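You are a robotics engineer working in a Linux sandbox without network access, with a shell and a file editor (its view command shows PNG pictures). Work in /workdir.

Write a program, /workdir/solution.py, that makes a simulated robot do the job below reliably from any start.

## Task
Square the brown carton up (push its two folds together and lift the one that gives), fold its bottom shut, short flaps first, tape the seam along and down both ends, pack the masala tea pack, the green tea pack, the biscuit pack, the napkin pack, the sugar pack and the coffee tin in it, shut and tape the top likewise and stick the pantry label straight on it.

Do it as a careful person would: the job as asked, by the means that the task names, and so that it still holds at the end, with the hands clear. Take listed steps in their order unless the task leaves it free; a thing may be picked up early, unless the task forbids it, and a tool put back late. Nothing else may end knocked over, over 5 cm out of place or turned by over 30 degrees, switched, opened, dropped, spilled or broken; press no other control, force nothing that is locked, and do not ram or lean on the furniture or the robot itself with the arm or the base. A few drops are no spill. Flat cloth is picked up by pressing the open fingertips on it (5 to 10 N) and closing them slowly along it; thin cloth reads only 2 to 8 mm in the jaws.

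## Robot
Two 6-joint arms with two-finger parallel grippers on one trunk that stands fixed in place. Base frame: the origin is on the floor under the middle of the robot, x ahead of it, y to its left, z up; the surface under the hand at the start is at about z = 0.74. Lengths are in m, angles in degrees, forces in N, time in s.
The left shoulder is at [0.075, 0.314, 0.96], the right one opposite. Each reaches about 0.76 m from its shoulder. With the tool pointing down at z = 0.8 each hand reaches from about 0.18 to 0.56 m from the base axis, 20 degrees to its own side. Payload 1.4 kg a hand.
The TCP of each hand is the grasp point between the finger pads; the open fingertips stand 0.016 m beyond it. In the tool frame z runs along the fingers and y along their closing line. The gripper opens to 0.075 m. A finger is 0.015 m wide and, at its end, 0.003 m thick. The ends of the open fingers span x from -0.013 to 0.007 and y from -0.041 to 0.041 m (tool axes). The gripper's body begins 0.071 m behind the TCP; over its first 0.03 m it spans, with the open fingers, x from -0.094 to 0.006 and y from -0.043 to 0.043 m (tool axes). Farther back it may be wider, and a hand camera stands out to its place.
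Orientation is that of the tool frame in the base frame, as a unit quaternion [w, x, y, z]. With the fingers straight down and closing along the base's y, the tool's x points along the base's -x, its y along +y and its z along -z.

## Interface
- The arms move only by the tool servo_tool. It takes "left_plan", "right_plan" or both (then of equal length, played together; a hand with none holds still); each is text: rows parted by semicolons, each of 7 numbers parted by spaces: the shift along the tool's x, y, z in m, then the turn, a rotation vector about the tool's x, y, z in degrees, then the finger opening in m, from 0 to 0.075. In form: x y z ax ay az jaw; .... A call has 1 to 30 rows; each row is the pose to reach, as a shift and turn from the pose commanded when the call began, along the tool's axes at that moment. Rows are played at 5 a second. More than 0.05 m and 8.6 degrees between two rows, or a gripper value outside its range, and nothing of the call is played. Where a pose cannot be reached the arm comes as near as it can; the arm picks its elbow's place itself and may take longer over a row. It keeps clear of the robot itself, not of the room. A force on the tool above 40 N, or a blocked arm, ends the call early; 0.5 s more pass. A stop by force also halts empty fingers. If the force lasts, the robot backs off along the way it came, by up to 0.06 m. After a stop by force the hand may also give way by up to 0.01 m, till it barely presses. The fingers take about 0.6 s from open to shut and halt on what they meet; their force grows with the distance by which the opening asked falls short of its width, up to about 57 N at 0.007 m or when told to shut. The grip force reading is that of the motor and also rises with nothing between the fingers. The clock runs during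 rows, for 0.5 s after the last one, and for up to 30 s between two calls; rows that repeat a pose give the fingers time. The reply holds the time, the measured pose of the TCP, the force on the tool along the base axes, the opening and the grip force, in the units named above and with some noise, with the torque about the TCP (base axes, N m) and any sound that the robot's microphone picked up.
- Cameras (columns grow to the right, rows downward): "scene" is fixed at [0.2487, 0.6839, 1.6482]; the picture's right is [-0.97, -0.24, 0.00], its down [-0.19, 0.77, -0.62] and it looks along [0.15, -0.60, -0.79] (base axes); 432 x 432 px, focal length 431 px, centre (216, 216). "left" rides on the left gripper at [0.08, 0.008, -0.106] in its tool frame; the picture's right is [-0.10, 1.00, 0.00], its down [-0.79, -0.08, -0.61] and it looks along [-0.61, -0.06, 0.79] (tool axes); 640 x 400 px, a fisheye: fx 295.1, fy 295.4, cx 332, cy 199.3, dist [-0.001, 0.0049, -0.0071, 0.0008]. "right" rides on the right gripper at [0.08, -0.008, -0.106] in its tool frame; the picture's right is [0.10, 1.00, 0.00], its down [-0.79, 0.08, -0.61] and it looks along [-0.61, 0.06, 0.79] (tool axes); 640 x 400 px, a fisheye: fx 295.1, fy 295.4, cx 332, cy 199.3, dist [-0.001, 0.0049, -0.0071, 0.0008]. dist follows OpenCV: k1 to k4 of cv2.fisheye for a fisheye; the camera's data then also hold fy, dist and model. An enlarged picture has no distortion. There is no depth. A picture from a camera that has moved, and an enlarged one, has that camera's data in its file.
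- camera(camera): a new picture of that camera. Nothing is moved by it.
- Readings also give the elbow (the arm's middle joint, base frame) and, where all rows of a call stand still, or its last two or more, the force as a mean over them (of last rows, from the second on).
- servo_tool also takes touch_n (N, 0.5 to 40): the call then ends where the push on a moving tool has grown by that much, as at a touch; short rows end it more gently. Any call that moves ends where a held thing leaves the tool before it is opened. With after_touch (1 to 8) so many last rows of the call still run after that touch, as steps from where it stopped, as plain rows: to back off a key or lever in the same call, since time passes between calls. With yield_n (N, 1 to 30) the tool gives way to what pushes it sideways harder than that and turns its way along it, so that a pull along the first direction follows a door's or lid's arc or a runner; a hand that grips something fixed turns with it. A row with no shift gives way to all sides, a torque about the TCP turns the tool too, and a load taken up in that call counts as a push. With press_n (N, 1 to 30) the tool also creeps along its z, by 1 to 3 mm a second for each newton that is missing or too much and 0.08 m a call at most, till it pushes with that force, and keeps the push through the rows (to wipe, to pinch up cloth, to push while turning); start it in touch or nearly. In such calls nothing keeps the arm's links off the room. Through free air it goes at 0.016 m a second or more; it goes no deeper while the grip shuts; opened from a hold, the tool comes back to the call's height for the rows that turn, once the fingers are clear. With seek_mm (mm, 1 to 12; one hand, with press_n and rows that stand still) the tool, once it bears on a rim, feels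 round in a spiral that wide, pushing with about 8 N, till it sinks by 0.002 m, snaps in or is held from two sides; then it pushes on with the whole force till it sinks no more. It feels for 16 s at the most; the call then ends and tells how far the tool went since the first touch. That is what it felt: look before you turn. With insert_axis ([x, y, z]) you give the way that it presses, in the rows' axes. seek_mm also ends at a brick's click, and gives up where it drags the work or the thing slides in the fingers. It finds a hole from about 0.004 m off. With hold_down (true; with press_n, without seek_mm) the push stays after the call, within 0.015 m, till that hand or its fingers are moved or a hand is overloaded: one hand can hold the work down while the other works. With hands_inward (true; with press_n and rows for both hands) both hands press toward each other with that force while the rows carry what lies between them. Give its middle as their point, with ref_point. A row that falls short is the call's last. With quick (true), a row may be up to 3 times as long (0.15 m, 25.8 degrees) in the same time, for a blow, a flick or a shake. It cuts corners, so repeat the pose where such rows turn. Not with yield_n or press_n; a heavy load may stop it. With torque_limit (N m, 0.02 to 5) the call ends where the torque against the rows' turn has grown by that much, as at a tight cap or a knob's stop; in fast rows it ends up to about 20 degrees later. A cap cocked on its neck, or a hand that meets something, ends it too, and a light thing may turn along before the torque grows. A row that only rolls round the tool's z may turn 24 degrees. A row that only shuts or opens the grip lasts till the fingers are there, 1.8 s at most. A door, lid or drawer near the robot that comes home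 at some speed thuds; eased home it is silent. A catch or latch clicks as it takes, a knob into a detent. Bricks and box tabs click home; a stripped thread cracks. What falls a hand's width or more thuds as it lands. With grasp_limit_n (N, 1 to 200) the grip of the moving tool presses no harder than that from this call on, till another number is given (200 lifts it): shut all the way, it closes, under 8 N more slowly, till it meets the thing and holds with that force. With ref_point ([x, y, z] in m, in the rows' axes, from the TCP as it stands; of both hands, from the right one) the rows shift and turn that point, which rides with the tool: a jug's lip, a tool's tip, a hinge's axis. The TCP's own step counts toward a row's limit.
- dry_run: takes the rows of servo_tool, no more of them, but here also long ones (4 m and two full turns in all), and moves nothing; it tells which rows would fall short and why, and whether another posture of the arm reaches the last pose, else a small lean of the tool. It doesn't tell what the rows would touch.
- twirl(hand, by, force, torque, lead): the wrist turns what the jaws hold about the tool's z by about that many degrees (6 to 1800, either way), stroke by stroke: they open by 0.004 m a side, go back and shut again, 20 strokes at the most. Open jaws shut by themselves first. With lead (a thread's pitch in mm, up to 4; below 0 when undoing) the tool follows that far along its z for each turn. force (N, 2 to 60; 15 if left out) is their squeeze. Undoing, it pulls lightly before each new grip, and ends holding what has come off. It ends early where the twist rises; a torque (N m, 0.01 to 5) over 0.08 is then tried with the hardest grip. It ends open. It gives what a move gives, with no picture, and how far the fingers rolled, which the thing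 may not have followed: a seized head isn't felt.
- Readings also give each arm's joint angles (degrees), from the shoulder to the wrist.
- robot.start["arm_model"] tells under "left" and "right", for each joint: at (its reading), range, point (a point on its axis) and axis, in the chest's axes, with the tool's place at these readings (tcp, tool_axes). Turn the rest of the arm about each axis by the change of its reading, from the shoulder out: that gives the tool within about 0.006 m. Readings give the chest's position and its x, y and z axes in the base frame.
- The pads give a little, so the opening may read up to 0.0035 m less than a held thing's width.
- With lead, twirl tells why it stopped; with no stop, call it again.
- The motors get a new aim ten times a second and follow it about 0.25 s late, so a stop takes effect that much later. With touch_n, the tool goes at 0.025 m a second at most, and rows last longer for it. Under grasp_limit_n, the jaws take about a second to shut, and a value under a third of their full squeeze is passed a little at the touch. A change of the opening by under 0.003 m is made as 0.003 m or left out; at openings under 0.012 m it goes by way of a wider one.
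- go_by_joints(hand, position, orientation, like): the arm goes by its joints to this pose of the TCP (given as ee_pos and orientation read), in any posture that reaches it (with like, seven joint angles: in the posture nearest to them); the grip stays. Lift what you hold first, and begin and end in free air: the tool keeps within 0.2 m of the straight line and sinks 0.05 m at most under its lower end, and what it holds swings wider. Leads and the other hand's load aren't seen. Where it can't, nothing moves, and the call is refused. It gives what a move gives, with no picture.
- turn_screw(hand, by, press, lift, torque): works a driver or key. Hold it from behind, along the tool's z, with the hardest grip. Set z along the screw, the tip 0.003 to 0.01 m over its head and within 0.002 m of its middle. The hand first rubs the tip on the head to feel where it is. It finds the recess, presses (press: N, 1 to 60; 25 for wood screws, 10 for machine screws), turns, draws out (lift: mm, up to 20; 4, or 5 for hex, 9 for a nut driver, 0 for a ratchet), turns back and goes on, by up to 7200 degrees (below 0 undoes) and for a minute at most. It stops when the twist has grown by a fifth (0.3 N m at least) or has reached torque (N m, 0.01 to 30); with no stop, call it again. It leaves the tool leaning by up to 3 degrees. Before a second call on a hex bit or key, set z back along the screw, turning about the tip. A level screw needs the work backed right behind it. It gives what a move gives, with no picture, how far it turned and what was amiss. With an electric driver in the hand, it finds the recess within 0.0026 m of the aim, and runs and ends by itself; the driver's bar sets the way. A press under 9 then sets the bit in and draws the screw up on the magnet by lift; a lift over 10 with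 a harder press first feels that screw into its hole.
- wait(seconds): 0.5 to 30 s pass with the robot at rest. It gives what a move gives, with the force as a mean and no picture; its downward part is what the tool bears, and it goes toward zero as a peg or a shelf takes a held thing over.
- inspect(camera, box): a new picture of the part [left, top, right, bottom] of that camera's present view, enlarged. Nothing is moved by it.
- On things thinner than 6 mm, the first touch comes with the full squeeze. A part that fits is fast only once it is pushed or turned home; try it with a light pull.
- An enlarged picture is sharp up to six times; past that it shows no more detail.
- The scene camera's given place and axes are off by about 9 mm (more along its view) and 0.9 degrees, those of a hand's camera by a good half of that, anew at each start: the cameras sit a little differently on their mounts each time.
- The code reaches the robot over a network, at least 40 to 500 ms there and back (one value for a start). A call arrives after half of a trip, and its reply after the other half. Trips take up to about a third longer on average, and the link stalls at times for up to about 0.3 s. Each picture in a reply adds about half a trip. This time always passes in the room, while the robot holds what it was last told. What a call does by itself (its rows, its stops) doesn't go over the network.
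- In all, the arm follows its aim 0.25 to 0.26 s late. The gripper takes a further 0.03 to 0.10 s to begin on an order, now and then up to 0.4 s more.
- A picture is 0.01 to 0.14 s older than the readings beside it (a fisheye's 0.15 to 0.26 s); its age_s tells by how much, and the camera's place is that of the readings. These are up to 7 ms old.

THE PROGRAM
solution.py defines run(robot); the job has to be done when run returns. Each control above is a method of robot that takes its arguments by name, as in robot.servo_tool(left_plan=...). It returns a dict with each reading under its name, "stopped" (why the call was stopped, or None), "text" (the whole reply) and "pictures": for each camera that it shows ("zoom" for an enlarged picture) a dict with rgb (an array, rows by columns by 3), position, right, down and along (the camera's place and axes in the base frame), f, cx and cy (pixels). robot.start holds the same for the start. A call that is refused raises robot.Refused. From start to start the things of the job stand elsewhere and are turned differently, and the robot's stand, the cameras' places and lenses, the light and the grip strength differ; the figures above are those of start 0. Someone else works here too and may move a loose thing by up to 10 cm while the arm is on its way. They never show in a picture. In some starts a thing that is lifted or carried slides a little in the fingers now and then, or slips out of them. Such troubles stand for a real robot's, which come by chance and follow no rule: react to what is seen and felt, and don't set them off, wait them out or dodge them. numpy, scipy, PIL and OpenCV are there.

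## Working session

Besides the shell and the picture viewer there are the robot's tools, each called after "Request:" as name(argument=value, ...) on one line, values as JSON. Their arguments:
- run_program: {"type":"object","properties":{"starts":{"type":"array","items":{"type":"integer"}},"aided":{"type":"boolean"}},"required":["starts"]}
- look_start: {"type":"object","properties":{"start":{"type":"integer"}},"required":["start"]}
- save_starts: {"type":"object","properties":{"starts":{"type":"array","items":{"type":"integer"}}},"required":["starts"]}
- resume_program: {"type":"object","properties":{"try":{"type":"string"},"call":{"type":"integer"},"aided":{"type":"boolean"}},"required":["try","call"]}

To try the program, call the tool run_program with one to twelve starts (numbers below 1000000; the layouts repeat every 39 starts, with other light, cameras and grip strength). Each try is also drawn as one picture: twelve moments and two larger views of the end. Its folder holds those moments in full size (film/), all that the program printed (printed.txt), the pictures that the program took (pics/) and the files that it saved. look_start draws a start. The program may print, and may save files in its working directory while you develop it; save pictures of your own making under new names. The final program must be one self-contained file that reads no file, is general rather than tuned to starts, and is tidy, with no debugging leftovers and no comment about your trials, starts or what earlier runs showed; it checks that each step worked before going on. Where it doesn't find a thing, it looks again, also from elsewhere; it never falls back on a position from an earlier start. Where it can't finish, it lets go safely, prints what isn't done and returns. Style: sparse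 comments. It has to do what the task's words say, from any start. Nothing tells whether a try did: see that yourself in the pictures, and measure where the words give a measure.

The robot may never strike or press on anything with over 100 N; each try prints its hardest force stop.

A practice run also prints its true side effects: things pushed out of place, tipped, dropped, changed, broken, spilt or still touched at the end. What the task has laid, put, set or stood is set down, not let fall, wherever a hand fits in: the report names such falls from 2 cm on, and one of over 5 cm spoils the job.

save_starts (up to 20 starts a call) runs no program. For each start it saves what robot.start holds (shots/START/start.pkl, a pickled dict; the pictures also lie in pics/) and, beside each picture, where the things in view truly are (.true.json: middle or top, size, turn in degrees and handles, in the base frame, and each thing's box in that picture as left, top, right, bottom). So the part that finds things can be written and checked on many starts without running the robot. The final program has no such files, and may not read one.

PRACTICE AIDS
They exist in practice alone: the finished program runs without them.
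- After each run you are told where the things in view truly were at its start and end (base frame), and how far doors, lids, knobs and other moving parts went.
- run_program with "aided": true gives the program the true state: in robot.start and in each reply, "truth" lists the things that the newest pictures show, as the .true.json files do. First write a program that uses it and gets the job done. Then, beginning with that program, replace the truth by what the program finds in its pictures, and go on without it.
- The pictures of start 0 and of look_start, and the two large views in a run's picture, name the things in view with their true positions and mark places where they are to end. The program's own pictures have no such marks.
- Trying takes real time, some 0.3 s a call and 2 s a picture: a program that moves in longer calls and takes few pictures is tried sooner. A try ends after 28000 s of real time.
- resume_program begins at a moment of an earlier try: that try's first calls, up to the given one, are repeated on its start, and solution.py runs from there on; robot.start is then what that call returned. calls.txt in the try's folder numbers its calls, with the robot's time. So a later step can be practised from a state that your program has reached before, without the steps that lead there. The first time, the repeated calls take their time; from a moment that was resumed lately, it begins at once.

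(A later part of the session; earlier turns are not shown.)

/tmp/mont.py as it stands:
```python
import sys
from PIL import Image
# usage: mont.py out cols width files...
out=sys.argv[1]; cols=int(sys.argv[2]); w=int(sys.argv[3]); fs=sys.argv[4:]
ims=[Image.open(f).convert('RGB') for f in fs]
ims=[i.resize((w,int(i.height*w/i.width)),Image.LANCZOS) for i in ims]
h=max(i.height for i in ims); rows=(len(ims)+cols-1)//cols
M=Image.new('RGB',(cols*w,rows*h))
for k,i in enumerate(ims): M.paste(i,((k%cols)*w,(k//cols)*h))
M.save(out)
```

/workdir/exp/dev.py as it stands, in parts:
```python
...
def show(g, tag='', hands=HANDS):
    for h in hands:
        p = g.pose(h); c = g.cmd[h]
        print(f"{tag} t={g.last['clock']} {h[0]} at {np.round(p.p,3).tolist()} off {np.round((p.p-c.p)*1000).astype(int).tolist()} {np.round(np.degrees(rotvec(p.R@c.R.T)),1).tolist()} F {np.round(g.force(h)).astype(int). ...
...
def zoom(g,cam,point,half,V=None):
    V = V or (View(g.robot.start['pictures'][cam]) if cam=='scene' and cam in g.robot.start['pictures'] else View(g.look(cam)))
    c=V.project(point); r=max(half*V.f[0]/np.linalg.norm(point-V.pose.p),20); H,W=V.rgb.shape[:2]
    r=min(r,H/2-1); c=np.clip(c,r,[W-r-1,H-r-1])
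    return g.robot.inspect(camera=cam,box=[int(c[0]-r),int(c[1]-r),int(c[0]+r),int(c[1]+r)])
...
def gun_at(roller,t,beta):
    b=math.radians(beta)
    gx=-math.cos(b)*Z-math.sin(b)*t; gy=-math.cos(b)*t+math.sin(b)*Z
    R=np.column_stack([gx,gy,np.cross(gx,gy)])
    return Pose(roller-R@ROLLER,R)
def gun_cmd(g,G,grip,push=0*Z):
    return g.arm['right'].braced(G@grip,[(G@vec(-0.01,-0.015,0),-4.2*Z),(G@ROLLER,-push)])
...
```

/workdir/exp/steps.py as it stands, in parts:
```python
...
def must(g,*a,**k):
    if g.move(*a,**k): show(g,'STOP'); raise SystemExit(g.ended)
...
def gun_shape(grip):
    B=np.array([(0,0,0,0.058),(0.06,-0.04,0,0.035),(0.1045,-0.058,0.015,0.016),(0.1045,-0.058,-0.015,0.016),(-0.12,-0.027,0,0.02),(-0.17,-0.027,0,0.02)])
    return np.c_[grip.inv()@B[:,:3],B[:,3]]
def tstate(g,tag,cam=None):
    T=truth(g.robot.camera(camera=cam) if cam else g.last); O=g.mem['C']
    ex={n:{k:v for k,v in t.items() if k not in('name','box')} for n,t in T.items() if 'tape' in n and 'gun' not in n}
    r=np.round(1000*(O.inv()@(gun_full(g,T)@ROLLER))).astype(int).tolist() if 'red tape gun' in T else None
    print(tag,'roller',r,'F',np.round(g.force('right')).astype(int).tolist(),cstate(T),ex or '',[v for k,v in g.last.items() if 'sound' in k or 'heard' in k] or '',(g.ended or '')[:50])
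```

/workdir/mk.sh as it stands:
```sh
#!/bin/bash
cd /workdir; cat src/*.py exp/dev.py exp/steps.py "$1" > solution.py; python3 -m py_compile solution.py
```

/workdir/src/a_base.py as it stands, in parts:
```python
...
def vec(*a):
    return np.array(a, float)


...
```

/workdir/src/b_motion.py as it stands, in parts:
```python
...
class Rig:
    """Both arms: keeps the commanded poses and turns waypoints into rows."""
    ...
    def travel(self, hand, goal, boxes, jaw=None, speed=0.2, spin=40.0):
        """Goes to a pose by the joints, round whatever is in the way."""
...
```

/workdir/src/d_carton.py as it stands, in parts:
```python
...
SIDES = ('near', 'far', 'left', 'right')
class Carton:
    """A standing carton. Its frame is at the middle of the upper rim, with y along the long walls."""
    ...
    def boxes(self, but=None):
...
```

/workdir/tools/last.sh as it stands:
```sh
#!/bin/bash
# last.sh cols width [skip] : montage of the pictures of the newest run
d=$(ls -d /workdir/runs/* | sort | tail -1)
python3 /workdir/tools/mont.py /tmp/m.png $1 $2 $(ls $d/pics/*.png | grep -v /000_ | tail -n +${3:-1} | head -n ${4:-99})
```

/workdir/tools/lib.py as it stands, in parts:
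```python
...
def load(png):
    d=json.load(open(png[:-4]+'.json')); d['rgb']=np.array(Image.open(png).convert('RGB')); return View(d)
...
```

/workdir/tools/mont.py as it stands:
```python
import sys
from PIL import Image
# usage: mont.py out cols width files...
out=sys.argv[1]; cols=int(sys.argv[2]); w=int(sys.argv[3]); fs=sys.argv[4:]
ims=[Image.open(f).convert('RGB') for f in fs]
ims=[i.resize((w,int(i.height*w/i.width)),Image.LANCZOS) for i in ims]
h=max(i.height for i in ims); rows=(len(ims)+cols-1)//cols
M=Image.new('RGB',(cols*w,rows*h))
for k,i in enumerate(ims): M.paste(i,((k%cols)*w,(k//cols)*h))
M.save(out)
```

```bash
cd /workdir; cat src/c_view.py src/d_carton.py src/g_flaps.py
```

```text
class View:
    """A picture and the camera that took it."""

    def __init__(self, picture):
        self.rgb = np.ascontiguousarray(picture['rgb'][..., :3])
        self.pose = Pose(picture['position'], frame(picture['along'], x=picture['right']))
        self.f = vec(picture['f'], picture.get('fy', picture['f']))
        self.c = vec(picture['cx'], picture['cy'])
        self.k = np.array(picture['dist'], float) if picture.get('model') == 'fisheye' else None

    def bend(self, t):
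        s = t * t
        return t * (1 + s * (self.k[0] + s * (self.k[1] + s * (self.k[2] + s * self.k[3]))))

    def project(self, points, pose=None):
        pose = pose or self.pose
        v = (np.asarray(points, float) - pose.p) @ pose.R
        if self.k is None:
            return v[..., :2] / np.maximum(v[..., 2:], 1e-3) * self.f + self.c
        r = np.linalg.norm(v[..., :2], axis=-1, keepdims=True) + 1e-12
        return v[..., :2] / r * self.bend(np.minimum(np.arctan2(r, v[..., 2:]), 1.5)) * self.f + self.c

    def rays(self, pixels):
        m = (np.asarray(pixels, float) - self.c) / self.f
        if self.k is None:
            v = np.concatenate([m, np.ones_like(m[..., :1])], -1)
            return v / np.linalg.norm(v, axis=-1, keepdims=True) @ self.pose.R.T
        r = np.linalg.norm(m, axis=-1, keepdims=True) + 1e-12
        t = r.copy()
        for _ in range(6):
            t += r - self.bend(t)
        return np.concatenate([m / r * np.sin(t), np.cos(t)], -1) @ self.pose.R.T

    def on_level(self, pixels, z):
        d = self.rays(pixels)
        return self.pose.p + d * ((z - self.pose.p[2]) / np.minimum(d[..., 2:], -1e-3))

    def sample(self, points, image=None):
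        px = self.project(points).astype(np.float32)
        return cv2.remap(self.rgb if image is None else image, px[..., 0], px[..., 1], cv2.INTER_LINEAR)


LONG, WIDE, HIGH, FLAP, CARD = 0.2535, 0.1735, 0.101, 0.085, 0.0035
SIDES = ('near', 'far', 'left', 'right')


class Carton:
    """A standing carton. Its frame is at the middle of the upper rim, with y along the long walls."""

    def __init__(self, pose, skew=0.0, flaps=None):
        self.pose, self.skew = pose, skew
        self.flaps = dict.fromkeys(SIDES, 0.0) | (flaps or {})

    def hinge(self, side):
        """The middle of a wall's rim, the outward direction and half the wall's length."""
        across = self.pose.R @ rot(Z, self.skew) @ X
        along = self.pose.R[:, 1]
        s = 1 if side in ('far', 'left') else -1
        if side in ('near', 'far'):
            return self.pose.p + s * WIDE / 2 * across, s * self.pose.R[:, 0], LONG / 2
        return self.pose.p + s * LONG / 2 * along, s * cross(Z, across), WIDE / 2

    def boxes(self, but=None):
        boxes = []
        for side in SIDES:
            middle, out, half = self.hinge(side)
            height = (middle[2] - TABLE) / 2
            boxes.append((Pose(middle - height * Z, frame(Z, x=out)), vec(0.003, half, height)))
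            a = self.flaps[side]
            up = cosd(a) * Z - sind(a) * out
            if side != but:
                boxes.append((Pose(middle + FLAP / 2 * up, frame(up, y=cross(Z, out))), vec(0.003, half, FLAP / 2)))
        return boxes


CREASED = 48
FINGERS = finger_points(0.0)
LEANS = np.array([rot(Z, az) @ rot(Y, -tilt) @ frame(-Z, x=-X) @ rot(Z, roll)
                  for az in range(-90, 91, 15) for tilt in range(10, 71, 10) for roll in range(-150, 151, 15)])


def ramp_of(R, out):
    """Slope of the shut fingers' underside, from the tip inward, and the point on it that meets a flap's edge."""
    p = FINGERS @ R.T
    depth = p @ (cosd(30) * Z + sind(30) * out)
    tip, back = p[depth[:6].argmin()], p[18 + depth[18:24].argmin()]
    inward, up = (tip - back) @ out, back[2] - tip[2]
    if math.hypot(inward, up) < 0.027:
        return 90.0, None
    return math.degrees(math.atan2(up, inward)) % 360, tip + (back - tip) * 0.02 / math.hypot(inward, up)


def on_flap(hinge, out, R, a):
    """The hand's pose and its point of touch with the flap folded by a: first on its edge, then on its face."""
    up, face = cosd(a) * Z - sind(a) * out, sind(a) * Z + cosd(a) * out
    slope, point = ramp_of(R, out)
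    if a < 90 - slope:
        touch = hinge + FLAP * up
        return Pose(touch - point, R), touch
    touch = hinge + 0.062 * up + CARD / 2 * face
    return against(touch, face, R), touch


def against(point, normal, R):
    """The pose in which the shut fingertips touch a face at this point."""
    p = FINGERS[:6] @ R.T
    return Pose(point - p[(p @ normal).argmin()], R)


def ease(rig, hand, pose, boxes, others=(), shape=hand_shape(0.0)):
    """0 for a pose well within reach and clear of everything, less for a tight one."""
    q, reach = rig.arm[hand].solve(pose)
    if reach < 4:
        return -99
    balls = rig.arm[hand].balls(q, shape)
    room = min([gap(balls[18:], boxes + FRAME)] + [gap_between(balls, b) - 0.01 for b in others])
    return min(reach - 15, 0) + 1000 * min(room - 0.018, 0)


def plan_crease(rig, hand, carton, side):
    """The place on the hinge and the hand's axes for pressing a flap over by its edge."""
    middle, out, half = carton.hinge(side)
    along, boxes, arm = cross(Z, out), carton.boxes(but=side), rig.arm[hand]
    options = []
    for R in LEANS:
        slope = ramp_of(R, out)[0]
        if 25 < slope < 58 and arm.margin(on_flap(middle + 0.03 * Z, out, R, 0)[0]) > 6:
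            give = arm.give(on_flap(middle, out, R, 0)[0], cosd(slope) * Z + sind(slope) * out)
            for shift in (0, -0.03, 0.03):
                hinge = middle + shift * along
                score = min(ease(rig, hand, on_flap(hinge, out, R, a)[0], boxes) for a in (0, CREASED))
                options.append((score - abs(slope - 42) / 2 - 100 * abs(shift) - 15000 * half * give, hinge, R))
    if not options:
        raise Failed(f'the {side} flap is out of reach')
    return max(options, key=lambda o: o[0])


def plan_stop(rig, hand, carton, side, aim, others):
    """A pose in which the hand backs this wall, as nearly opposite the aim as may be."""
    middle, out, half = carton.hinge(side)
    along, boxes = cross(Z, out), carton.boxes()
    wanted = (aim - middle) @ along
    options = []
    for shift in np.clip(wanted + vec(0, -0.03, 0.03, -0.06, 0.06), 0.025 - half, half - 0.025):
        point = middle + shift * along - 0.022 * Z + CARD / 2 * out
        for R in LEANS[LEANS[:, :, 2] @ out < 0.1][::2]:
            pose = against(point, out, R)
            options.append((ease(rig, hand, pose, boxes, others) - 150 * abs(shift - wanted) - 3 * R[2, 2], pose, point))
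    return max(options, key=lambda o: o[0])


def crease_flap(rig, carton, side, hand):
    """One hand breaks the flap's crease by pressing on its edge while the other backs the opposite wall."""
    other = HANDS[hand == 'left']
    score, hinge, R = plan_crease(rig, hand, carton, side)
    _, out, half = carton.hinge(side)
    slope = ramp_of(R, out)[0]

    def at(a, moment=0.0, lift=0.0):
        pose, touch = on_flap(hinge + lift * Z, out, R, a)
        lean = slope - np.interp(a, (15, CREASED), (3, 15))
        force = 2 * half * moment / (FLAP * sind(lean + a)) * (cosd(lean) * Z + sind(lean) * out)
        return rig.arm[hand].braced(pose, [(touch, force)]), force @ out

    pusher = [rig.arm[hand].balls(rig.arm[hand].solve(at(a)[0])[0], hand_shape(0.0)) for a in (0, CREASED)]
    s2, stop, point = plan_stop(rig, other, carton, SIDES[SIDES.index(side) ^ 1], hinge, pusher)
    print('fold', side, round(score), Pose(hinge, R), round(slope), 'stop', round(s2), stop)
    rig.travel(hand, rig.home[hand], carton.boxes(), jaw=0.0)
    rig.travel(other, stop.shifted(-0.02 * out), carton.boxes(), jaw=0.0)
    rig.travel(hand, at(0, lift=0.03)[0], carton.boxes())
    rig.move(**{hand: at(0)[0], other: stop}, speed=0.06)
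    for a, moment in ((0, 1.0), (12, 2.8), (30, 2.6), (CREASED, 2.0)):
        pose, push = at(a, moment)
        rig.move(**{hand: pose, other: rig.arm[other].braced(stop, [(point, -max(push - 2.0, 0) * out)])}, speed=0.06); a and rp(rig,a)
    rig.move(**{hand: [at(30)[0], at(10, lift=0.035)[0]], other: [stop, stop.shifted(-0.02 * out)]}, speed=0.08)
    carton.flaps[side] = CREASED / 2


def leaning(carton, hand, tilt, lean):
    """Fingers closing across the carton, the hand tilted to its own side and leaning toward the robot."""
    s = 1 if hand == 'left' else -1
    return carton.pose.R @ rot(Y, -lean) @ rot(X, -s * tilt) @ frame(-Z, x=s * Y)


def press_flaps(rig, carton, sides, end, hold):
    """Both hands press a pair of creased flaps down and keep them there till the folds have set."""
    def at(hand, a, moment=0.0, lift=0.0):
        side = sides[hand == 'right']
        middle, out, half = carton.hinge(side)
        short = side in ('left', 'right')
        middle = middle + (0 if short else 0.045 if hand == 'left' else -0.045) * carton.pose.R[:, 1]
        up, face = cosd(a) * Z - sind(a) * out, sind(a) * Z + cosd(a) * out
        touch = middle + 0.064 * up + CARD / 2 * face + lift * Z
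        pose = against(touch, face, leaning(carton, hand, 30 if short else 42, 12))
        return rig.arm[hand].braced(pose, [(touch, 2 * half * moment / 0.064 * face)])

    def both(*steps, speed=0.06):
        return rig.move(**{h: [at(h, *step) for step in steps] for h in HANDS}, speed=speed)

    for hand in HANDS:
        rig.travel(hand, at(hand, 0, 0, 0.01), carton.boxes(), jaw=0.0)
    for a in [a for a in (25, 45, 65, 90, 115) if a < end] + [end]:
        both((a, np.interp(a, (25, 60), (0.3, 1.5)))); rp(rig,a)
    rig.last = rig.robot.wait(seconds=hold)
    both((end - 25,), (end - 50,), (45, 0, 0.01), (30, 0, 0.04), speed=0.08)
    carton.flaps.update(dict.fromkeys(sides, end - 45))
```

```bash
cd /workdir; cat exp/dev.py exp/steps.py; echo ------; cat exp/e24.py; echo -----; cat exp/e25.py
```

```text
import pickle, os
def show(g, tag='', hands=HANDS):
    for h in hands:
        p = g.pose(h); c = g.cmd[h]
        print(f"{tag} t={g.last['clock']} {h[0]} at {np.round(p.p,3).tolist()} off {np.round((p.p-c.p)*1000).astype(int).tolist()} {np.round(np.degrees(rotvec(p.R@c.R.T)),1).tolist()} F {np.round(g.force(h)).astype(int).tolist()} w {g.width(h)} q {np.round(g.joints(h)).astype(int).tolist()}", (g.ended or '')[:60])
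def truth(r):
    t = r.get('truth') or []
    if isinstance(t, dict): t = t.get('things', t)
    return {x['name']: x for x in t}
def down(yaw=0, tilt=0, az=0):
    return rot(np.cross(rot(Z,az)@X, Z), tilt) @ rot(Z, yaw) @ frame(-Z, x=-X)

def extra(r):
    return [l for l in r['text'].split('\n') if not any(l.startswith(k) for k in ('clock','left_','right_','chest','left joints','right joints'))]
SEEN={}
def state(g, cam=None, tag=''):
    r = g.robot.camera(camera=cam) if cam else g.last
    T = truth(r); SEEN.update(T)
    c = T.get('brown carton')
    s = f"{tag} C {c['centre']} yaw {c['yaw']} tilt {c['tilt']}" if c else tag
    for n,t in sorted(T.items()):
        if 'now' in t and 'carton' in n: s += ' ' + ''.join(w[0] for w in n.split()[2:]) + f"={t['now']:.0f}"
    print(s)
    return T
def keep(g, name, **kw):
    pickle.dump(dict(cmd={h:(g.cmd[h].p,g.cmd[h].R) for h in HANDS}, jaw=g.jaw, clock=g.last['clock'], **kw), open(f'/workdir/exp/{name}.pkl','wb'))
def gun_truth(T):
    t=T['red tape gun']; R=rot(Z,t['yaw'])
    return Pose(np.array(t['centre'])+R@vec(0.037,0.0095,0),R)
def gun_grip(alpha,flip,x=-0.115,z=-0.002):
    a=math.radians(alpha)
    return Pose([x,-0.027,z],frame(vec(math.sin(a),0,-math.cos(a)),y=Y*flip))
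def gstate(g,cam='scene',tag=''):
    r=g.robot.camera(camera=cam); t=truth(r).get('red tape gun')
    if t: print(tag,'gun',t['centre'],t['yaw'],t['tilt'],t['handles'],'in tool',np.round(g.pose('right').inv()@np.array([t['centre'],t['handles'][0]]),3).tolist())
    else: print(tag,'gun unseen')
    return truth(r)
def zoom(g,cam,point,half,V=None):
    V = V or (View(g.robot.start['pictures'][cam]) if cam=='scene' and cam in g.robot.start['pictures'] else View(g.look(cam)))
    c=V.project(point); r=max(half*V.f[0]/np.linalg.norm(point-V.pose.p),20); H,W=V.rgb.shape[:2]
    r=min(r,H/2-1); c=np.clip(c,r,[W-r-1,H-r-1])
    return g.robot.inspect(camera=cam,box=[int(c[0]-r),int(c[1]-r),int(c[0]+r),int(c[1]+r)])
def gun_full(g,T):
    t=T['red tape gun']; c,h=np.array(t['centre']),np.array(t['handles'][0])
    gy=g.pose('right').R[:,1]
    d=c-h
    gy=gy*np.sign(gy@d) if abs(gy@d)>0.006 else gy
    e=unit(d); n=unit(gy-e*(e@gy)); a=math.atan2(0.0175,0.093)
    gx=e*math.cos(a)-n*math.sin(a); gy=e*math.sin(a)+n*math.cos(a)
    R=np.column_stack([gx,gy,np.cross(gx,gy)])
    return Pose(c+R@vec(0.037,0.0095,0),R)
def inhand(g,tag='',cam=None):
    T=truth(g.robot.camera(camera=cam) if cam else g.last)
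    if 'red tape gun' not in T: print(tag,'unseen'); return
    G=gun_full(g,T); P=G.inv()@g.pose('right')
    print(tag,'tcp in gun',np.round(P.p,3).tolist(),'alpha',round(math.degrees(math.atan2(P.R[0,2],-P.R[2,2])),1),'skew',round(math.degrees(math.asin(P.R[0,1])),1),'roller',np.round(G@vec(0.1045,-0.058,0),3).tolist(), 'gripF',g.last['right_grasp_force'])
    return P
ROLLER=vec(0.1045,-0.058,0)
def gun_at(roller,t,beta):
    b=math.radians(beta)
    gx=-math.cos(b)*Z-math.sin(b)*t; gy=-math.cos(b)*t+math.sin(b)*Z
    R=np.column_stack([gx,gy,np.cross(gx,gy)])
    return Pose(roller-R@ROLLER,R)
def gun_cmd(g,G,grip,push=0*Z):
    return g.arm['right'].braced(G@grip,[(G@vec(-0.01,-0.015,0),-4.2*Z),(G@ROLLER,-push)])
import glob
def readlog(f):
    out=[]
    with open(f,'rb') as h:
        while True:
            try: out.append(pickle.load(h))
            except EOFError: return out
def _plain(v):
    if isinstance(v,Pose): return ('POSE',v.p,v.R)
    if isinstance(v,dict): return {k:_plain(x) for k,x in v.items()}
    return v
def _rich(v):
    if isinstance(v,tuple) and len(v)==3 and isinstance(v[0],str) and v[0]=='POSE': return Pose(v[1],v[2])
    if isinstance(v,dict): return {k:_rich(x) for k,x in v.items()}
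    return v
_Rig=Rig
class Rig(_Rig):
    def __init__(self,robot):
        super().__init__(robot)
        self.mem={}
        s=robot.start
        if s.get('clock'):
            for f in sorted(glob.glob('/workdir/runs/*/log.pkl'),reverse=True):
                hit=[e for e in readlog(f) if abs(e[1]['clock']-s['clock'])<0.15 and np.allclose(e[1]['right_ee_pos']+e[1]['left_ee_pos'],s['right_ee_pos']+s['left_ee_pos'],atol=0.002)]
                if hit:
                    e=hit[0]; self.cmd={h:Pose(*e[0][h]) for h in HANDS}
                    self.jaw=e[3] if len(e)>3 else {h:(0 if s[h+'_grasp_force']>10 else s[h+'_gripper_width']) for h in HANDS}
                    self.mem=_rich(e[4]) if len(e)>4 else {}
                    break
            else: raise RuntimeError('no state to resume from')
    def play(self,*a,**k):
        r=super().play(*a,**k)
        with open('log.pkl','ab') as f: pickle.dump((dict((h,(self.cmd[h].p,self.cmd[h].R)) for h in HANDS),{k:v for k,v in self.last.items() if k!='pictures'},k,self.jaw,_plain(self.mem)),f)
        return r

def take_gun(g,G,yaw=62,alpha=25):
    P = G@gun_grip(0,1,z=-0.009)
    g.move(right=[(P.shifted(0.08*Z),0.06),P,P,0.0,0.0,0.0])
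    G2 = Pose(G.p+vec(-0.03,0,0),rot(Z,yaw))
    P2 = G2@gun_grip(0,1,z=-0.009)
    g.move(right=[P.shifted(0.03*Z),P2.shifted(0.03*Z),P2,0.06,0.06,P2.shifted(0.08*Z)],speed=0.08)
    up=P2.shifted(0.08*Z)
    G2=gun_truth(gstate(g,'right'))
    Q=G2@gun_grip(alpha,-1,x=-0.095,z=-0.011)
    g.move(right=[Pose(up.p,rot(Z,-90)@up.R),Q.shifted(0.06*Z),Q,Q])
    g.move(right=[0.0,0.0,0.0]); inhand(g,'  grip','right')
    g.move(right=[Q.shifted(0.15*Z)]*2,speed=0.08)
    return inhand(g,'  lift')
def start_no(): return int(os.getcwd().split('start')[-1])
def brief(T):
    c=T.get('brown carton'); s=f"C {c['centre']} y{c['yaw']:.0f} t{c['tilt']}" if c else ''
    for n,t in sorted(T.items()):
        if 'now' in t and 'carton' in n: s += ' ' + ''.join(w[0] for w in n.split()[2:]) + f"={t['now']:.0f}"
    return s
def theta(T):
    for n in ('left','right'):
        if f'brown carton {n} wall' in T: return T[f'brown carton {n} wall']['now']
    return 180-T['brown carton back wall']['now']
def wall_frames(th):
    t=0.00175; c,s=math.cos(math.radians(th)),math.sin(math.radians(th))
    e=vec(0,-c,s); n=vec(0,s,c); a=vec(0,-0.125,t); b=vec(0,0.125,t)
    return dict(front=(vec(0,0,0),Z,None), right=(a+0.085*e-t*n,n,a), left=(b+0.085*e+t*n,-n,b+0.17*e), back=(vec(0,0,t)+0.17*e+t*Z,-Z,a+0.17*e))
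def carton_pose(T):
    """(pose of the front wall's centre, theta) from whatever parts are seen"""
    def fit(th):
        W=wall_frames(th); A,B=[],[]
        for n,t in T.items():
            w=n.split()[2:]
            if not n.startswith('brown carton') or w==['inside']: continue
            if not w: A.append(0*Z); B.append(t['centre']); continue
            c,nn,pv=W[w[0]]
            if w[1]=='wall': A+=[c,pv]; B+=[t['centre'],t['pivot']]; continue
            d=X if w[1]=='top' else -X; a=math.radians(t['now']); p=c+0.0505*d
            A+=[p,p+0.0425*(math.cos(a)*d+math.sin(a)*nn)]; B+=[t['pivot'],t['centre']]
        A,B=np.array(A),np.array(B); R=Rotation.align_vectors(B-B.mean(0),A-A.mean(0))[0].as_matrix()
        P=Pose(B.mean(0)-R@A.mean(0),R); return P,np.abs(P@A-B).max()
    try: th=theta(T)
    except KeyError: th=min(np.arange(60,110,1.0),key=lambda a:fit(a)[1])
    return fit(th)[0],th
def carton_mid(T):
    P,th=carton_pose(T); W=wall_frames(th); return Pose(P@((W['left'][0]+W['right'][0])/2),P.R),th
def flaps(T):
    return ' '.join(''.join(w[0] for w in n.split()[2:4])+f"={t['now']:.0f}" for n,t in sorted(T.items()) if n.endswith('flap') and abs(t['now'])>1.5)
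def cstate(T):
    try: M,th=carton_mid(T)
    except Exception as e: return 'unseen'
    return f"M {np.round(M.p,3).tolist()} rv {np.round(np.degrees(rotvec(M.R))).astype(int).tolist()} th {th:.0f} {flaps(T)}"

def rep(g,tag,cam=None):
    T=truth(g.robot.camera(camera=cam) if cam else g.last)
    print(tag,np.round(g.force('left')).astype(int).tolist(),np.round(g.force('right')).astype(int).tolist(),brief(T),(g.ended or '')[:70])
    return T
def square(g,C):
    POKE=vec(-0.003,-OPEN/2,0.016)
    def stop(y,z,tilt=-35):
        R = C.R @ rot(X, tilt) @ down()
        return Pose(C @ vec(0,y,z) - 0.016*R[:,2], R)
    def poke(y,z,tilt=18,F=0,d=None):
        R = C.R @ rot(X, tilt) @ down(); p=C@vec(0,y,z)
        d=unit(vec(0,y-0.125,z) if d is None else d)
        return g.arm['right'].braced(Pose(p-R@POKE,R),[(p,F*C.R@d)])
    tip=lambda: C.inv()@(g.pose('right')@POKE)
    def arc(a,F,dy=0):
        ca,sa = math.cos(math.radians(a)), math.sin(math.radians(a))
        return poke(dy-0.17*ca,z0+0.004+0.17*sa,18+min(a,100)/5,F,vec(0,-0.25-0.17*ca,0.17*sa) if a<=100 else vec(0,-0.1,1))
    g.move(left=(stop(0.133,0.10),0), right=(poke(-0.315,0.10),OPEN))
    g.look('scene')
    g.move(left=stop(0.133,0.02), right=poke(-0.315,0.02))
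    g.move(left=stop(0.133,-0.007), right=poke(-0.315,-0.007), speed=0.04)
    z0=tip()[2]-0.0008
    for h in (0.010,0.008,0.012,0.006):
        g.move(right=poke(-0.315,z0+h+0.002), speed=0.03); e=tip()[2]-z0-h
        g.move(right=poke(-0.262,z0+h+0.002-e), speed=0.04)
        y0=tip()[1]; print('z0',z0,'e',e,'tip',tip(),g.force('right'))
        g.move(right=[poke(y0,z0+h+0.008,18,9),arc(12,13,y0+0.17),arc(30,11,y0+0.17),arc(45,7,y0+0.17)], speed=0.06); T=rep(g,'pop'); print(tip())
        if theta(T)>10: break
        g.move(right=[poke(y0,z0+h+0.008,18,2),poke(-0.315,z0+h+0.008)],speed=0.08)
    else: raise SystemExit
    dy=y0+0.17
    g.move(right=[arc(a,F,dy) for a,F in ((65,4),(85,4),(100,4),(102,7))], speed=0.08); rep(g,'100')
    g.move(left=stop(0.22,0.1,-45))
    g.move(right=[arc(a,7,dy) for a in (120,135,138)], speed=0.08); rep(g,135)
    g.move(right=[arc(a,1,dy) for a in (135,120,105,92)], speed=0.08)
    g.move(right=g.cmd['right'].shifted(vec(0,-0.03,0.06)), speed=0.08)
    return rep(g,'free','scene')
def clamp(g,h,M,phi,gap=0,F=0,gam=40,flip=1):
    s=1 if h=='left' else -1
    u=rot(Y,phi)@Z
    R=M.R@frame(-(math.cos(math.radians(gam))*s*Y+math.sin(math.radians(gam))*u),x=flip*u)
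    p=M@(s*(0.127+gap)*Y)
    return g.arm[h].braced(Pose(p-R@vec(0.007 if flip>0 else -0.011,0,0.016),R),[(p,s*F*M.R[:,1]-0.06*F*Z)])
def must(g,*a,**k):
    if g.move(*a,**k): show(g,'STOP'); raise SystemExit(g.ended)
def turn(g,M0,M1,by=90,lift=0.175,F=7):
    both=lambda f,**k: must(g,**{h:f(h) for h in HANDS},**k)
    def at(t):
        M=M0.toward(M1,t); M.p[2]=TABLE+lift; return M
    A={}
    for h in HANDS:
        m,a,gam,flip=max((g.arm[h].margin(clamp(g,h,M0,a,0.02,0,gam,flip),clamp(g,h,M0,a,0,F,gam,flip),*[clamp(g,h,at(t),a+by*t,0,F,gam,flip) for t in (0.3,0.6,1)],clamp(g,h,M1,a+by,0.02,0,gam,flip)),a,gam,flip) for a in np.arange(-30,16,5)-by/2 for gam in (32,40) for flip in (1,-1))
        A[h]=a,gam,flip; print(h,round(m),a,gam,flip)
    c=lambda h,M,t,gap=0,F=0: clamp(g,h,M,A[h][0]+by*t,gap,F,*A[h][1:])
    both(lambda h:[(clamp(g,h,M0.shifted(0.1*Z),-20,0.05,0,60,A[h][2]),OPEN),c(h,M0,0,0.02)])
    both(lambda h:[c(h,M0,0),c(h,M0,0,0,F)],speed=0.04); rep(g,'clamp')
    both(lambda h:[c(h,at(0),0,0,F)],speed=0.08); rep(g,'up')
    both(lambda h:[c(h,at(t),t,0,F) for t in np.linspace(0,1,10)],speed=0.08,spin=30); rep(g,'turned','scene')
    both(lambda h:[c(h,M1,1,0,F)]*2,speed=0.05); rep(g,'down')
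    both(lambda h:[c(h,M1,1),c(h,M1,1,0.02),clamp(g,h,M1.shifted(0.08*Z),0,0.08,0,55,A[h][2])],speed=0.08)
    return rep(g,'free','scene')
def tips(jaw):
    return np.array([[x,s*(jaw/2+t),0.016] for x in (-0.011,0.007) for s in (1,-1) for t in (0,0.003)])
def clamp2(g,h,M,gam,phi,roll,jaw,gap=0,F=0):
    s=1 if h=='left' else -1
    u=rot(Y,phi)@Z
    R=M.R@frame(-(math.cos(math.radians(gam))*s*Y+math.sin(math.radians(gam))*u),x=u)@rot(Z,s*roll)
    P=tips(jaw)@R.T; d=P@(-s*M.R[:,1]); c=P[d>d.max()-0.0005].mean(0)
    p=M@(s*(0.1285+gap)*Y)
    return g.arm[h].braced(Pose(p-c,R),[(p,s*F*M.R[:,1])])
def rep2(g,tag,cam=None):
    T=truth(g.robot.camera(camera=cam) if cam else g.last)
    print(tag,'d',round(np.linalg.norm(g.pose('left').p-g.pose('right').p),4),*[f"F{np.round(g.force(h)).astype(int).tolist()}" for h in HANDS],cstate(T),(g.ended or '')[:50]); return T
def stand(T):
    """frame at the middle of the upper opening, z up, y along the long walls (left)"""
    M,th=carton_mid(T); y=M.R[:,1]*np.sign(M.R[1,1]); R=frame(Z,y=y)
    return Pose(M.p+0.0505*Z,R),th
def finger(p,out,tilt,side=1,lean=0):
    """closed tip at p; hand leans toward `out`; side=1: camera toward out"""
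    z=-math.cos(math.radians(tilt))*Z-math.sin(math.radians(tilt))*out
    R=rot(Y,-lean)@frame(z,x=side*out); return Pose(p-R@vec(-0.003,0,0.016),R)
def rp(g,tag,cam=None):
    T=truth(g.robot.camera(camera=cam) if cam else g.last)
    print(tag,*[f"{h[0]} F{np.round(g.force(h)).astype(int).tolist()}" for h in HANDS if np.linalg.norm(g.force(h))>2.5],cstate(T),(g.ended or '')[:50]); return T
HOME={'left':Pose([0.29,0.42,1.0],rot(Y,-15)@down()),'right':Pose([0.29,-0.47,1.0],rot(Y,-15)@down())}
def true_carton(T,old=None,end='bottom'):
    M,th=carton_mid(T); y=M.R[:,1]*np.sign(M.R[1,1]); O=Pose(M.p+0.0505*Z,frame(Z,y=y))
    e=M.R@vec(0,-cosd(th),sind(th)); e=O.R.T@e; e*=np.sign(e[0])
    C=Carton(O,math.degrees(math.atan2(e[1],e[0])),old.flaps if old else None)
    for n,t in T.items():
        if n.endswith(end+' flap'):
            C.flaps[min(SIDES,key=lambda s:np.linalg.norm(C.hinge(s)[0]-t['pivot']))]=t['now']
    return C
def gun_shape(grip):
    B=np.array([(0,0,0,0.058),(0.06,-0.04,0,0.035),(0.1045,-0.058,0.015,0.016),(0.1045,-0.058,-0.015,0.016),(-0.12,-0.027,0,0.02),(-0.17,-0.027,0,0.02)])
    return np.c_[grip.inv()@B[:,:3],B[:,3]]
def tstate(g,tag,cam=None):
    T=truth(g.robot.camera(camera=cam) if cam else g.last); O=g.mem['C']
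    ex={n:{k:v for k,v in t.items() if k not in('name','box')} for n,t in T.items() if 'tape' in n and 'gun' not in n}
    r=np.round(1000*(O.inv()@(gun_full(g,T)@ROLLER))).astype(int).tolist() if 'red tape gun' in T else None
    print(tag,'roller',r,'F',np.round(g.force('right')).astype(int).tolist(),cstate(T),ex or '',[v for k,v in g.last.items() if 'sound' in k or 'heard' in k] or '',(g.ended or '')[:50])
------
def run(robot):
    g = Rig(robot); g.home=HOME
    T=truth(robot.camera(camera='scene')); C=true_carton(T); C.flaps=dict(near=53,far=53,left=92,right=92)
    G=gun_truth(T); P=G@gun_grip(20,1,z=-0.008)
    g.travel('right',P.shifted(0.07*Z),C.boxes(),jaw=0.06)
    must(g,right=[P,P,0.0,0.0,0.0],grasp_limit_n=200); G2=Pose(G.p,rot(Z,30)@G.R); P2=G2@gun_grip(20,1,z=-0.008)
    must(g,right=[P.shifted(0.004*Z),P2.shifted(0.004*Z),P2,0.06,0.06,P2.shifted(0.07*Z)],speed=0.08)
    G2=gun_truth(gstate(g,'right')); Q=G2@gun_grip(25,-1,x=-0.083,z=-0.008)
    gb=[(G2@Pose([-0.037,-0.0095,0]),vec(.155,.063,.03))]
    g.travel('right',Q.shifted(0.06*Z),C.boxes()+gb); must(g,right=[Q,Q]); must(g,right=[0.0,0.0,0.0]); inhand(g,'grip','right')
    must(g,right=[Q.shifted(vec(-0.03,0.02,0.12))]*2,speed=0.08); grip=inhand(g,'lift')
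    g.mem['grip']=grip; g.mem['C']=C.pose
    O=C.pose
    R=O.R@rot(Y,-10)@rot(X,-45)@frame(-Z,x=Y)
    def hold(z,jaw,F): p=O@vec(0,0.075,z); return g.arm['left'].braced(Pose(p-R@vec(0.007,0,0.016),R),[(p,F*Z)]),jaw
    R=O.R@rot(X,-45)@frame(-Z,x=Y)
    g.travel('left',hold(0.075,OPEN,0)[0],C.boxes(),jaw=OPEN)
    must(g,left=[hold(0.04,OPEN,2),hold(0.02,OPEN,8),hold(0.003,OPEN,12),hold(0.003,0.045,13)],speed=0.05); rp(g,'hold','scene')
    g.look('left')
    t=O.R[:,1]
    for b in (-60,-50,-30,0): print(b,[round(g.arm['right'].margin(gun_cmd(g,gun_at(O@vec(0,s,h),t,b),grip))) for s,h in ((-0.17,-0.05),(-0.14,-0.05),(-0.14,0.015),(0,0.015),(0.14,0.015))])
    for b in (30,50,70,90): print(b,[round(g.arm['right'].margin(gun_cmd(g,gun_at(O@vec(0,s,h),t,b),grip))) for s,h in ((-0.14,0.015),(0,0.015),(0.14,0.015),(0.14,-0.05))])
    must(g,right=g.cmd['right'])
-----
def run(robot):
    g = Rig(robot); O=g.mem['C']; grip=g.mem['grip']; t=O.R[:,1]; g.load['right']=gun_shape(grip)
    C=Carton(O,0,dict.fromkeys(SIDES,90))
    def at(s,h,b,F=0,n=Z): return gun_cmd(g,gun_at(O@vec(0,s,h),t,b),grip,-F*n)
    W=-0.1405; H=0.015
    g.travel('right',at(W-0.04,-0.05,-55),C.boxes()); tstate(g,'near','scene')
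    must(g,right=[at(W,-0.05,-55),at(W,-0.05,-55,4,-t)],speed=0.04); tstate(g,'press'); zoom(g,'scene',O@vec(0,-0.12,0),0.13)
    must(g,right=[at(W,0,-55,4,-t)],speed=0.04); tstate(g,'up')
    must(g,right=[at(W+0.004,0.011,-45,4,unit(Z-t)),at(W+0.014,H,-30,5),at(-0.09,H,-20,6)],speed=0.04); tstate(g,'over'); g.look('left')
    must(g,right=[at(-0.02,H,-20,6)],speed=0.04); tstate(g,'mid'); zoom(g,'scene',O@vec(0,-0.08,0),0.13); g.look('left'); g.look('right')
    print(g.last['text'][-400:])
```

Request:
resume_program(try="058_start26", call=158, aided=true)

```text
start 26: the program ran to its end; ended at 365 s after 13 calls; force stops 0; side effects: st carton back bottom is still touched; st carton front bottom is still touched; st gun is still touched; picture: runs/059_start26/film.png
truly, at the start (base frame, m): brown carton middle [0.424, -0.087, 0.742], turned -91.0 degrees; masala tea pack middle [0.293, 0.08, 0.76], turned 8.0 degrees; brown carton inside top [0.38, -0.086, 0.828], turned -91.0 degrees; green tea pack middle [0.352, 0.306, 0.76], turned 34.0 degrees; biscuit pack middle [0.395, 0.134, 0.755], turned -73.0 degrees; napkin pack middle [0.507, 0.179, 0.753], turned -116.0 degrees; sugar pack middle [0.606, -0.123, 0.757], turned -158.0 degrees; coffee tin middle [0.288, 0.172, 0.76], turned 135.0 degrees; pantry label middle [0.734, -0.294, 0.815], turned -113.0 degrees; brown carton right bottom flap middle [0.33, -0.295, 0.745], turned to -0.0 degrees (shut 90.0, open 0.0); brown carton back bottom flap middle [0.327, -0.255, 0.752], turned to 0.0 degrees (shut 90.0, open 0.0); fuse carrier middle [0.293, 0.7, 0.765], turned 180.0 degrees; parts board middle [0.293, 0.7, 0.757], turned -90.0 degrees; brown carton back wall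 middle [0.421, -0.257, 0.752], turned to 178.0 degrees (shut 90.0, open 0.0); red tape gun middle [0.51, -0.56, 0.769], turned 0.0 degrees; cover plate middle [0.453, 0.695, 0.753], turned -90.0 degrees
truly, at the end (base frame, m): brown carton middle [0.275, -0.047, 0.876], turned -99.0 degrees; masala tea pack middle [0.256, 0.11, 0.76], turned 14.0 degrees; brown carton inside top [0.361, -0.06, 0.921], turned -99.0 degrees; green tea pack middle [0.352, 0.306, 0.76], turned 34.0 degrees; biscuit pack middle [0.339, 0.148, 0.755], turned -127.0 degrees; napkin pack middle [0.507, 0.179, 0.753], turned -116.0 degrees; sugar pack middle [0.606, -0.123, 0.757], turned -158.0 degrees; coffee tin middle [0.288, 0.172, 0.76], turned 135.0 degrees; pantry label middle [0.734, -0.294, 0.815], turned -113.0 degrees; brown carton left bottom flap middle [0.374, 0.024, 0.92], turned to 93.7 degrees (shut 90.0, open 0.0); brown carton left wall middle [0.381, 0.066, 0.876], turned to 90.4 degrees (shut 90.0, open 0.0); red tape gun middle [0.3, -0.242, 1.0], turned -179.0 degrees; brown carton front bottom flap middle [0.318, -0.053, 0.927], turned to 90.3 degrees (shut 90.0, open 0.0); brown carton back bottom flap middle [0.405, -0.065, 0.927], turned to 90.3 degrees (shut 90.0, open 0.0); brown carton back wall middle [0.447, -0.072, 0.876], turned to 89.6 degrees (shut 90.0, open 0.0); brown carton right bottom flap middle [0.348, -0.142, 0.923], turned to 90.5 degrees (shut 90.0, open 0.0)
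truly, parts that move: brown carton right bottom flap turns from 90 (shut) to 0 (open) degrees: -0 at the start, -0 to 90.5 on the way, 90.5 at the end; brown carton back bottom flap turns from 90 (shut) to 0 (open) degrees: 0 at the start, 0 to 90.3 on the way, 90.3 at the end; brown carton back wall turns from 90 (shut) to 0 (open) degrees: 178 at the start, 89.5 to 178 on the way, 89.6 at the end; brown carton right wall turns from 90 (shut) to 0 (open) degrees: 90.5 at the start, 90.5 to 90.5 on the way, 90.5 at the end; brown carton right top flap turns from 90 (shut) to 0 (open) degrees: 0.3 at the start, 0.3 to 0.3 on the way, 0.3 at the end; brown carton left wall turns from 90 (shut) to 0 (open) degrees: 90.5 at the start, 90.4 to 90.5 on the way, 90.4 at the end; brown carton left bottom flap turns from 90 (shut) to 0 (open) degrees: 93.7 at the start, 93.7 to 93.7 on the way, 93.7 at the end; brown carton left top flap turns from 90 (shut) to 0 (open) degrees: -0.1 at the start, -0.1 to -0.1 on the way, -0.1 at the end
near roller [3, -191, -64] F [1, -2, -3] M [0.361, -0.059, 0.876] rv [7, 90, -7] th 90 bb=90 fb=90 lb=94 rb=90   
press roller [-3, -141, -56] F [0, -3, -2] M [0.361, -0.059, 0.876] rv [7, 90, -7] th 90 bb=90 fb=90 lb=94 rb=90   
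up roller [-6, -142, -12] F [2, 0, -7] M [0.361, -0.059, 0.876] rv [7, 90, -7] th 90 bb=90 fb=90 lb=94 rb=90   
over roller [-35, -143, -45] F [-2, -2, -8] M [0.361, -0.059, 0.876] rv [7, 90, -7] th 90 bb=90 fb=90 lb=94 rb=90   
mid roller [-40, -142, -68] F [-1, -7, -6] M [0.361, -0.059, 0.875] rv [7, 90, -7] th 90 bb=90 fb=90 lb=94 rb=90   
moment: [-0.88, 0.06, 0.18]
right_gripper_width: 0.0218
right_grasp_force: 53.3
right_joint angles: [33.1, -32.1, 0.0, 126.1, 42.0, 125.7, 27.7]
right_elbow: [-0.041, -0.3662, 1.1841]
right joints allow a turn about the tool's z of: [80.0, -160.0]
chest position: [0.0001, 0.0, 0.9599]
chest axes: [[1.0, 0.0, 0.0001], [0.0, 1.0, 0.0001], [-0.0001, -0.0001, 1.0]]
stops so far: 2, the hardest at 40 N
```

```bash
cd /workdir; tools/last.sh 3 500; ls runs/059_start26/pics | tail -12
```

```text
209_zoom.json
209_zoom.png
212_left.json
212_left.png
214_scene.json
214_scene.png
215_zoom.json
215_zoom.png
216_left.json
216_left.png
217_right.json
217_right.png
```

View /tmp/m.png

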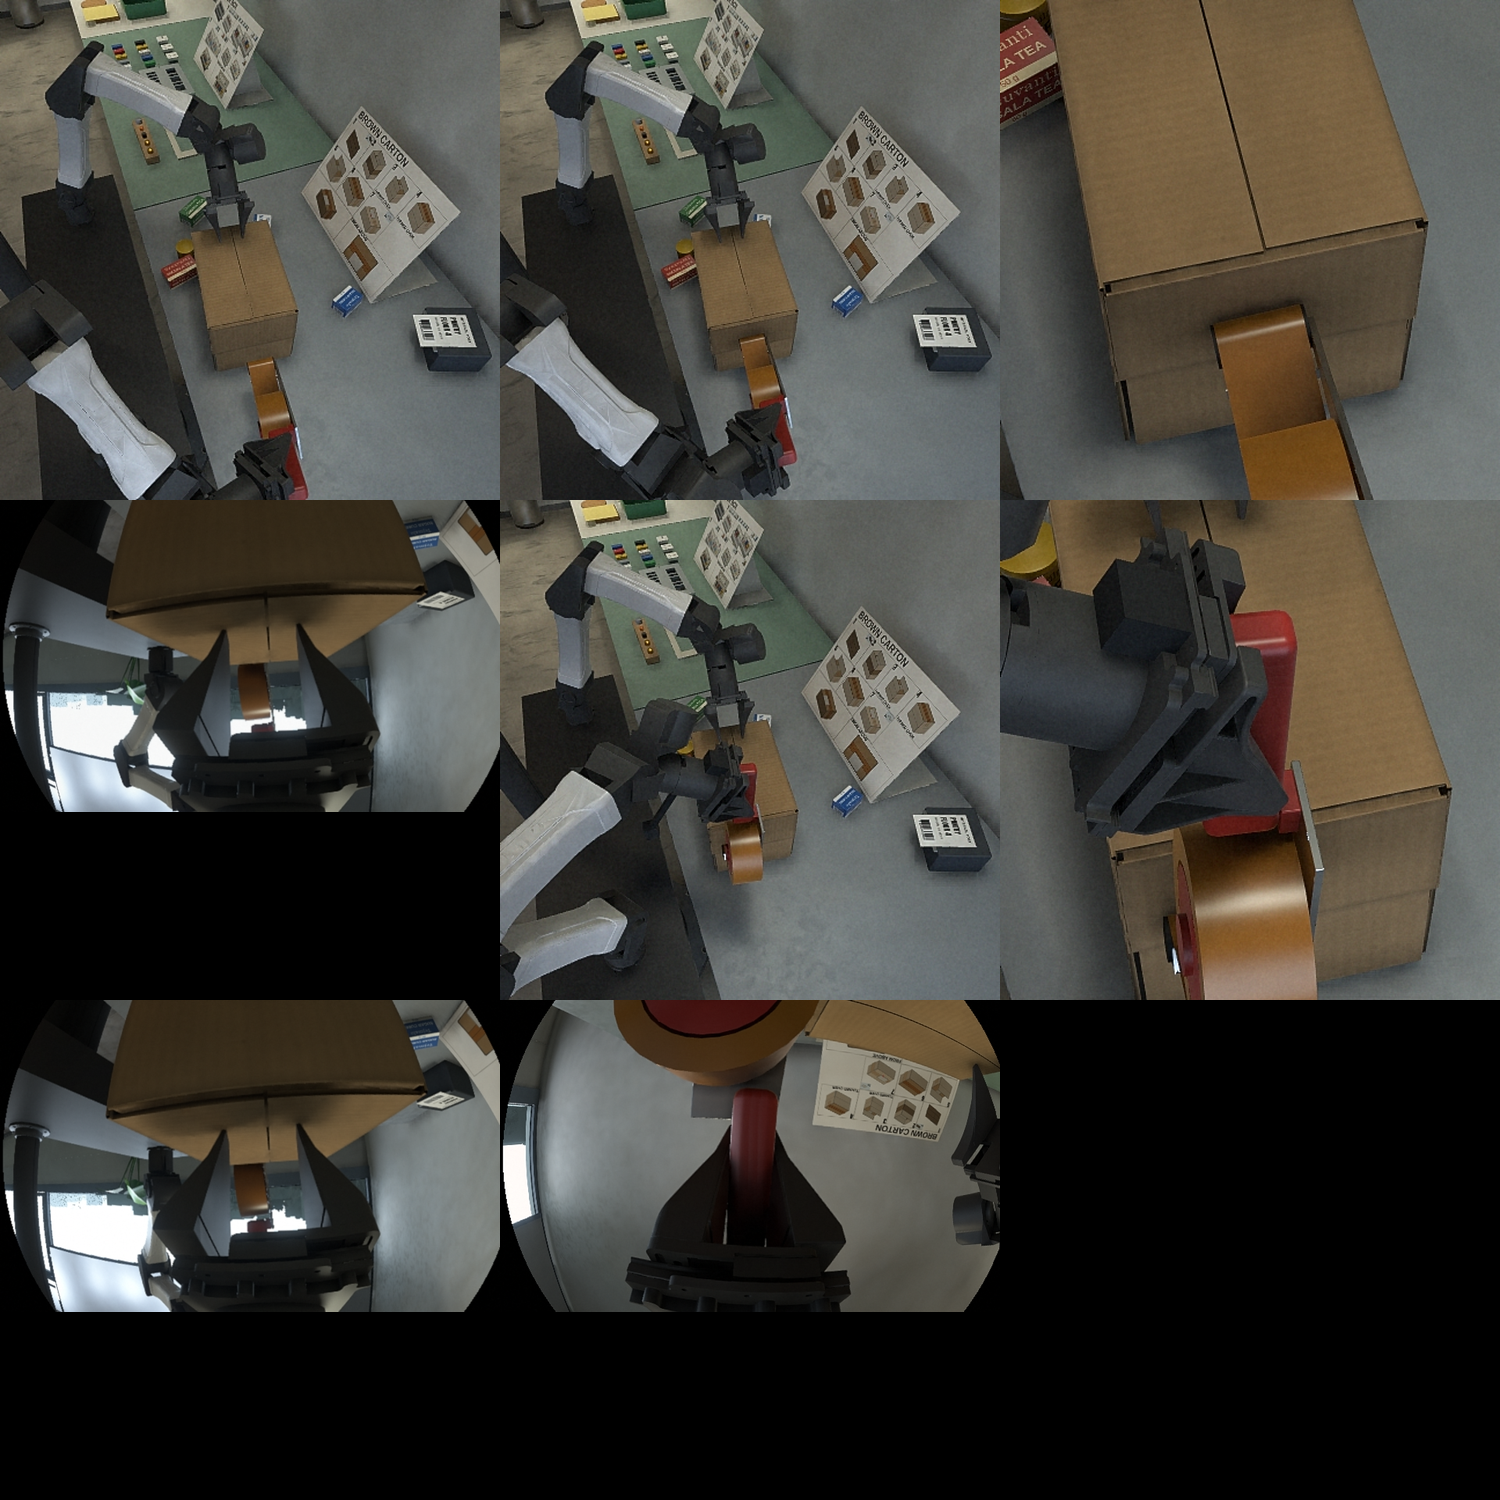

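```bash
cd /workdir; tail -16 runs/059_start26/calls.txt | cut -c1-200; cat > exp/e26.py <<'EOF'
def run(robot):
    g = Rig(robot); O=g.mem['C']; grip=g.mem['grip']; t=O.R[:,1]; g.load['right']=gun_shape(grip)
    C=Carton(O,0,dict.fromkeys(SIDES,90))
    def at(s,h,b,F=0,n=Z,x=0): return gun_cmd(g,gun_at(O@vec(x,s,h),t,b),grip,-F*n)
    W=-0.1405; H=0.015
    g.travel('right',at(W-0.04,-0.05,-55),C.boxes()); tstate(g,'near','scene'); show(g,'',['right'])
    must(g,right=[at(W,-0.05,-55),at(W,-0.05,-55,7,-t)],speed=0.04); tstate(g,'press'); show(g,'',['right'])
    must(g,right=[at(W,0.005,-55,7,-t)],speed=0.04); tstate(g,'up'); zoom(g,'scene',O@vec(0,-0.12,0),0.1)
    must(g,right=[at(W-0.03,0.04,-55)],speed=0.04); tstate(g,'off'); zoom(g,'scene',O@vec(0,-0.12,0),0.1)
    print(g.last['text'][-200:])
EOF
./mk.sh exp/e26.py
```

```text
156 342.9 s camera
157 343.3 s camera
158 344.3 s servo_tool
159 349.6 s servo_tool
160 349.9 s camera
161 352.4 s servo_tool
162 352.8 s camera
163 353.1 s inspect
164 355.4 s servo_tool
165 360.2 s servo_tool
166 360.4 s camera
167 363.1 s servo_tool
168 363.3 s camera
169 363.7 s inspect
170 364.0 s camera
171 364.4 s camera
```

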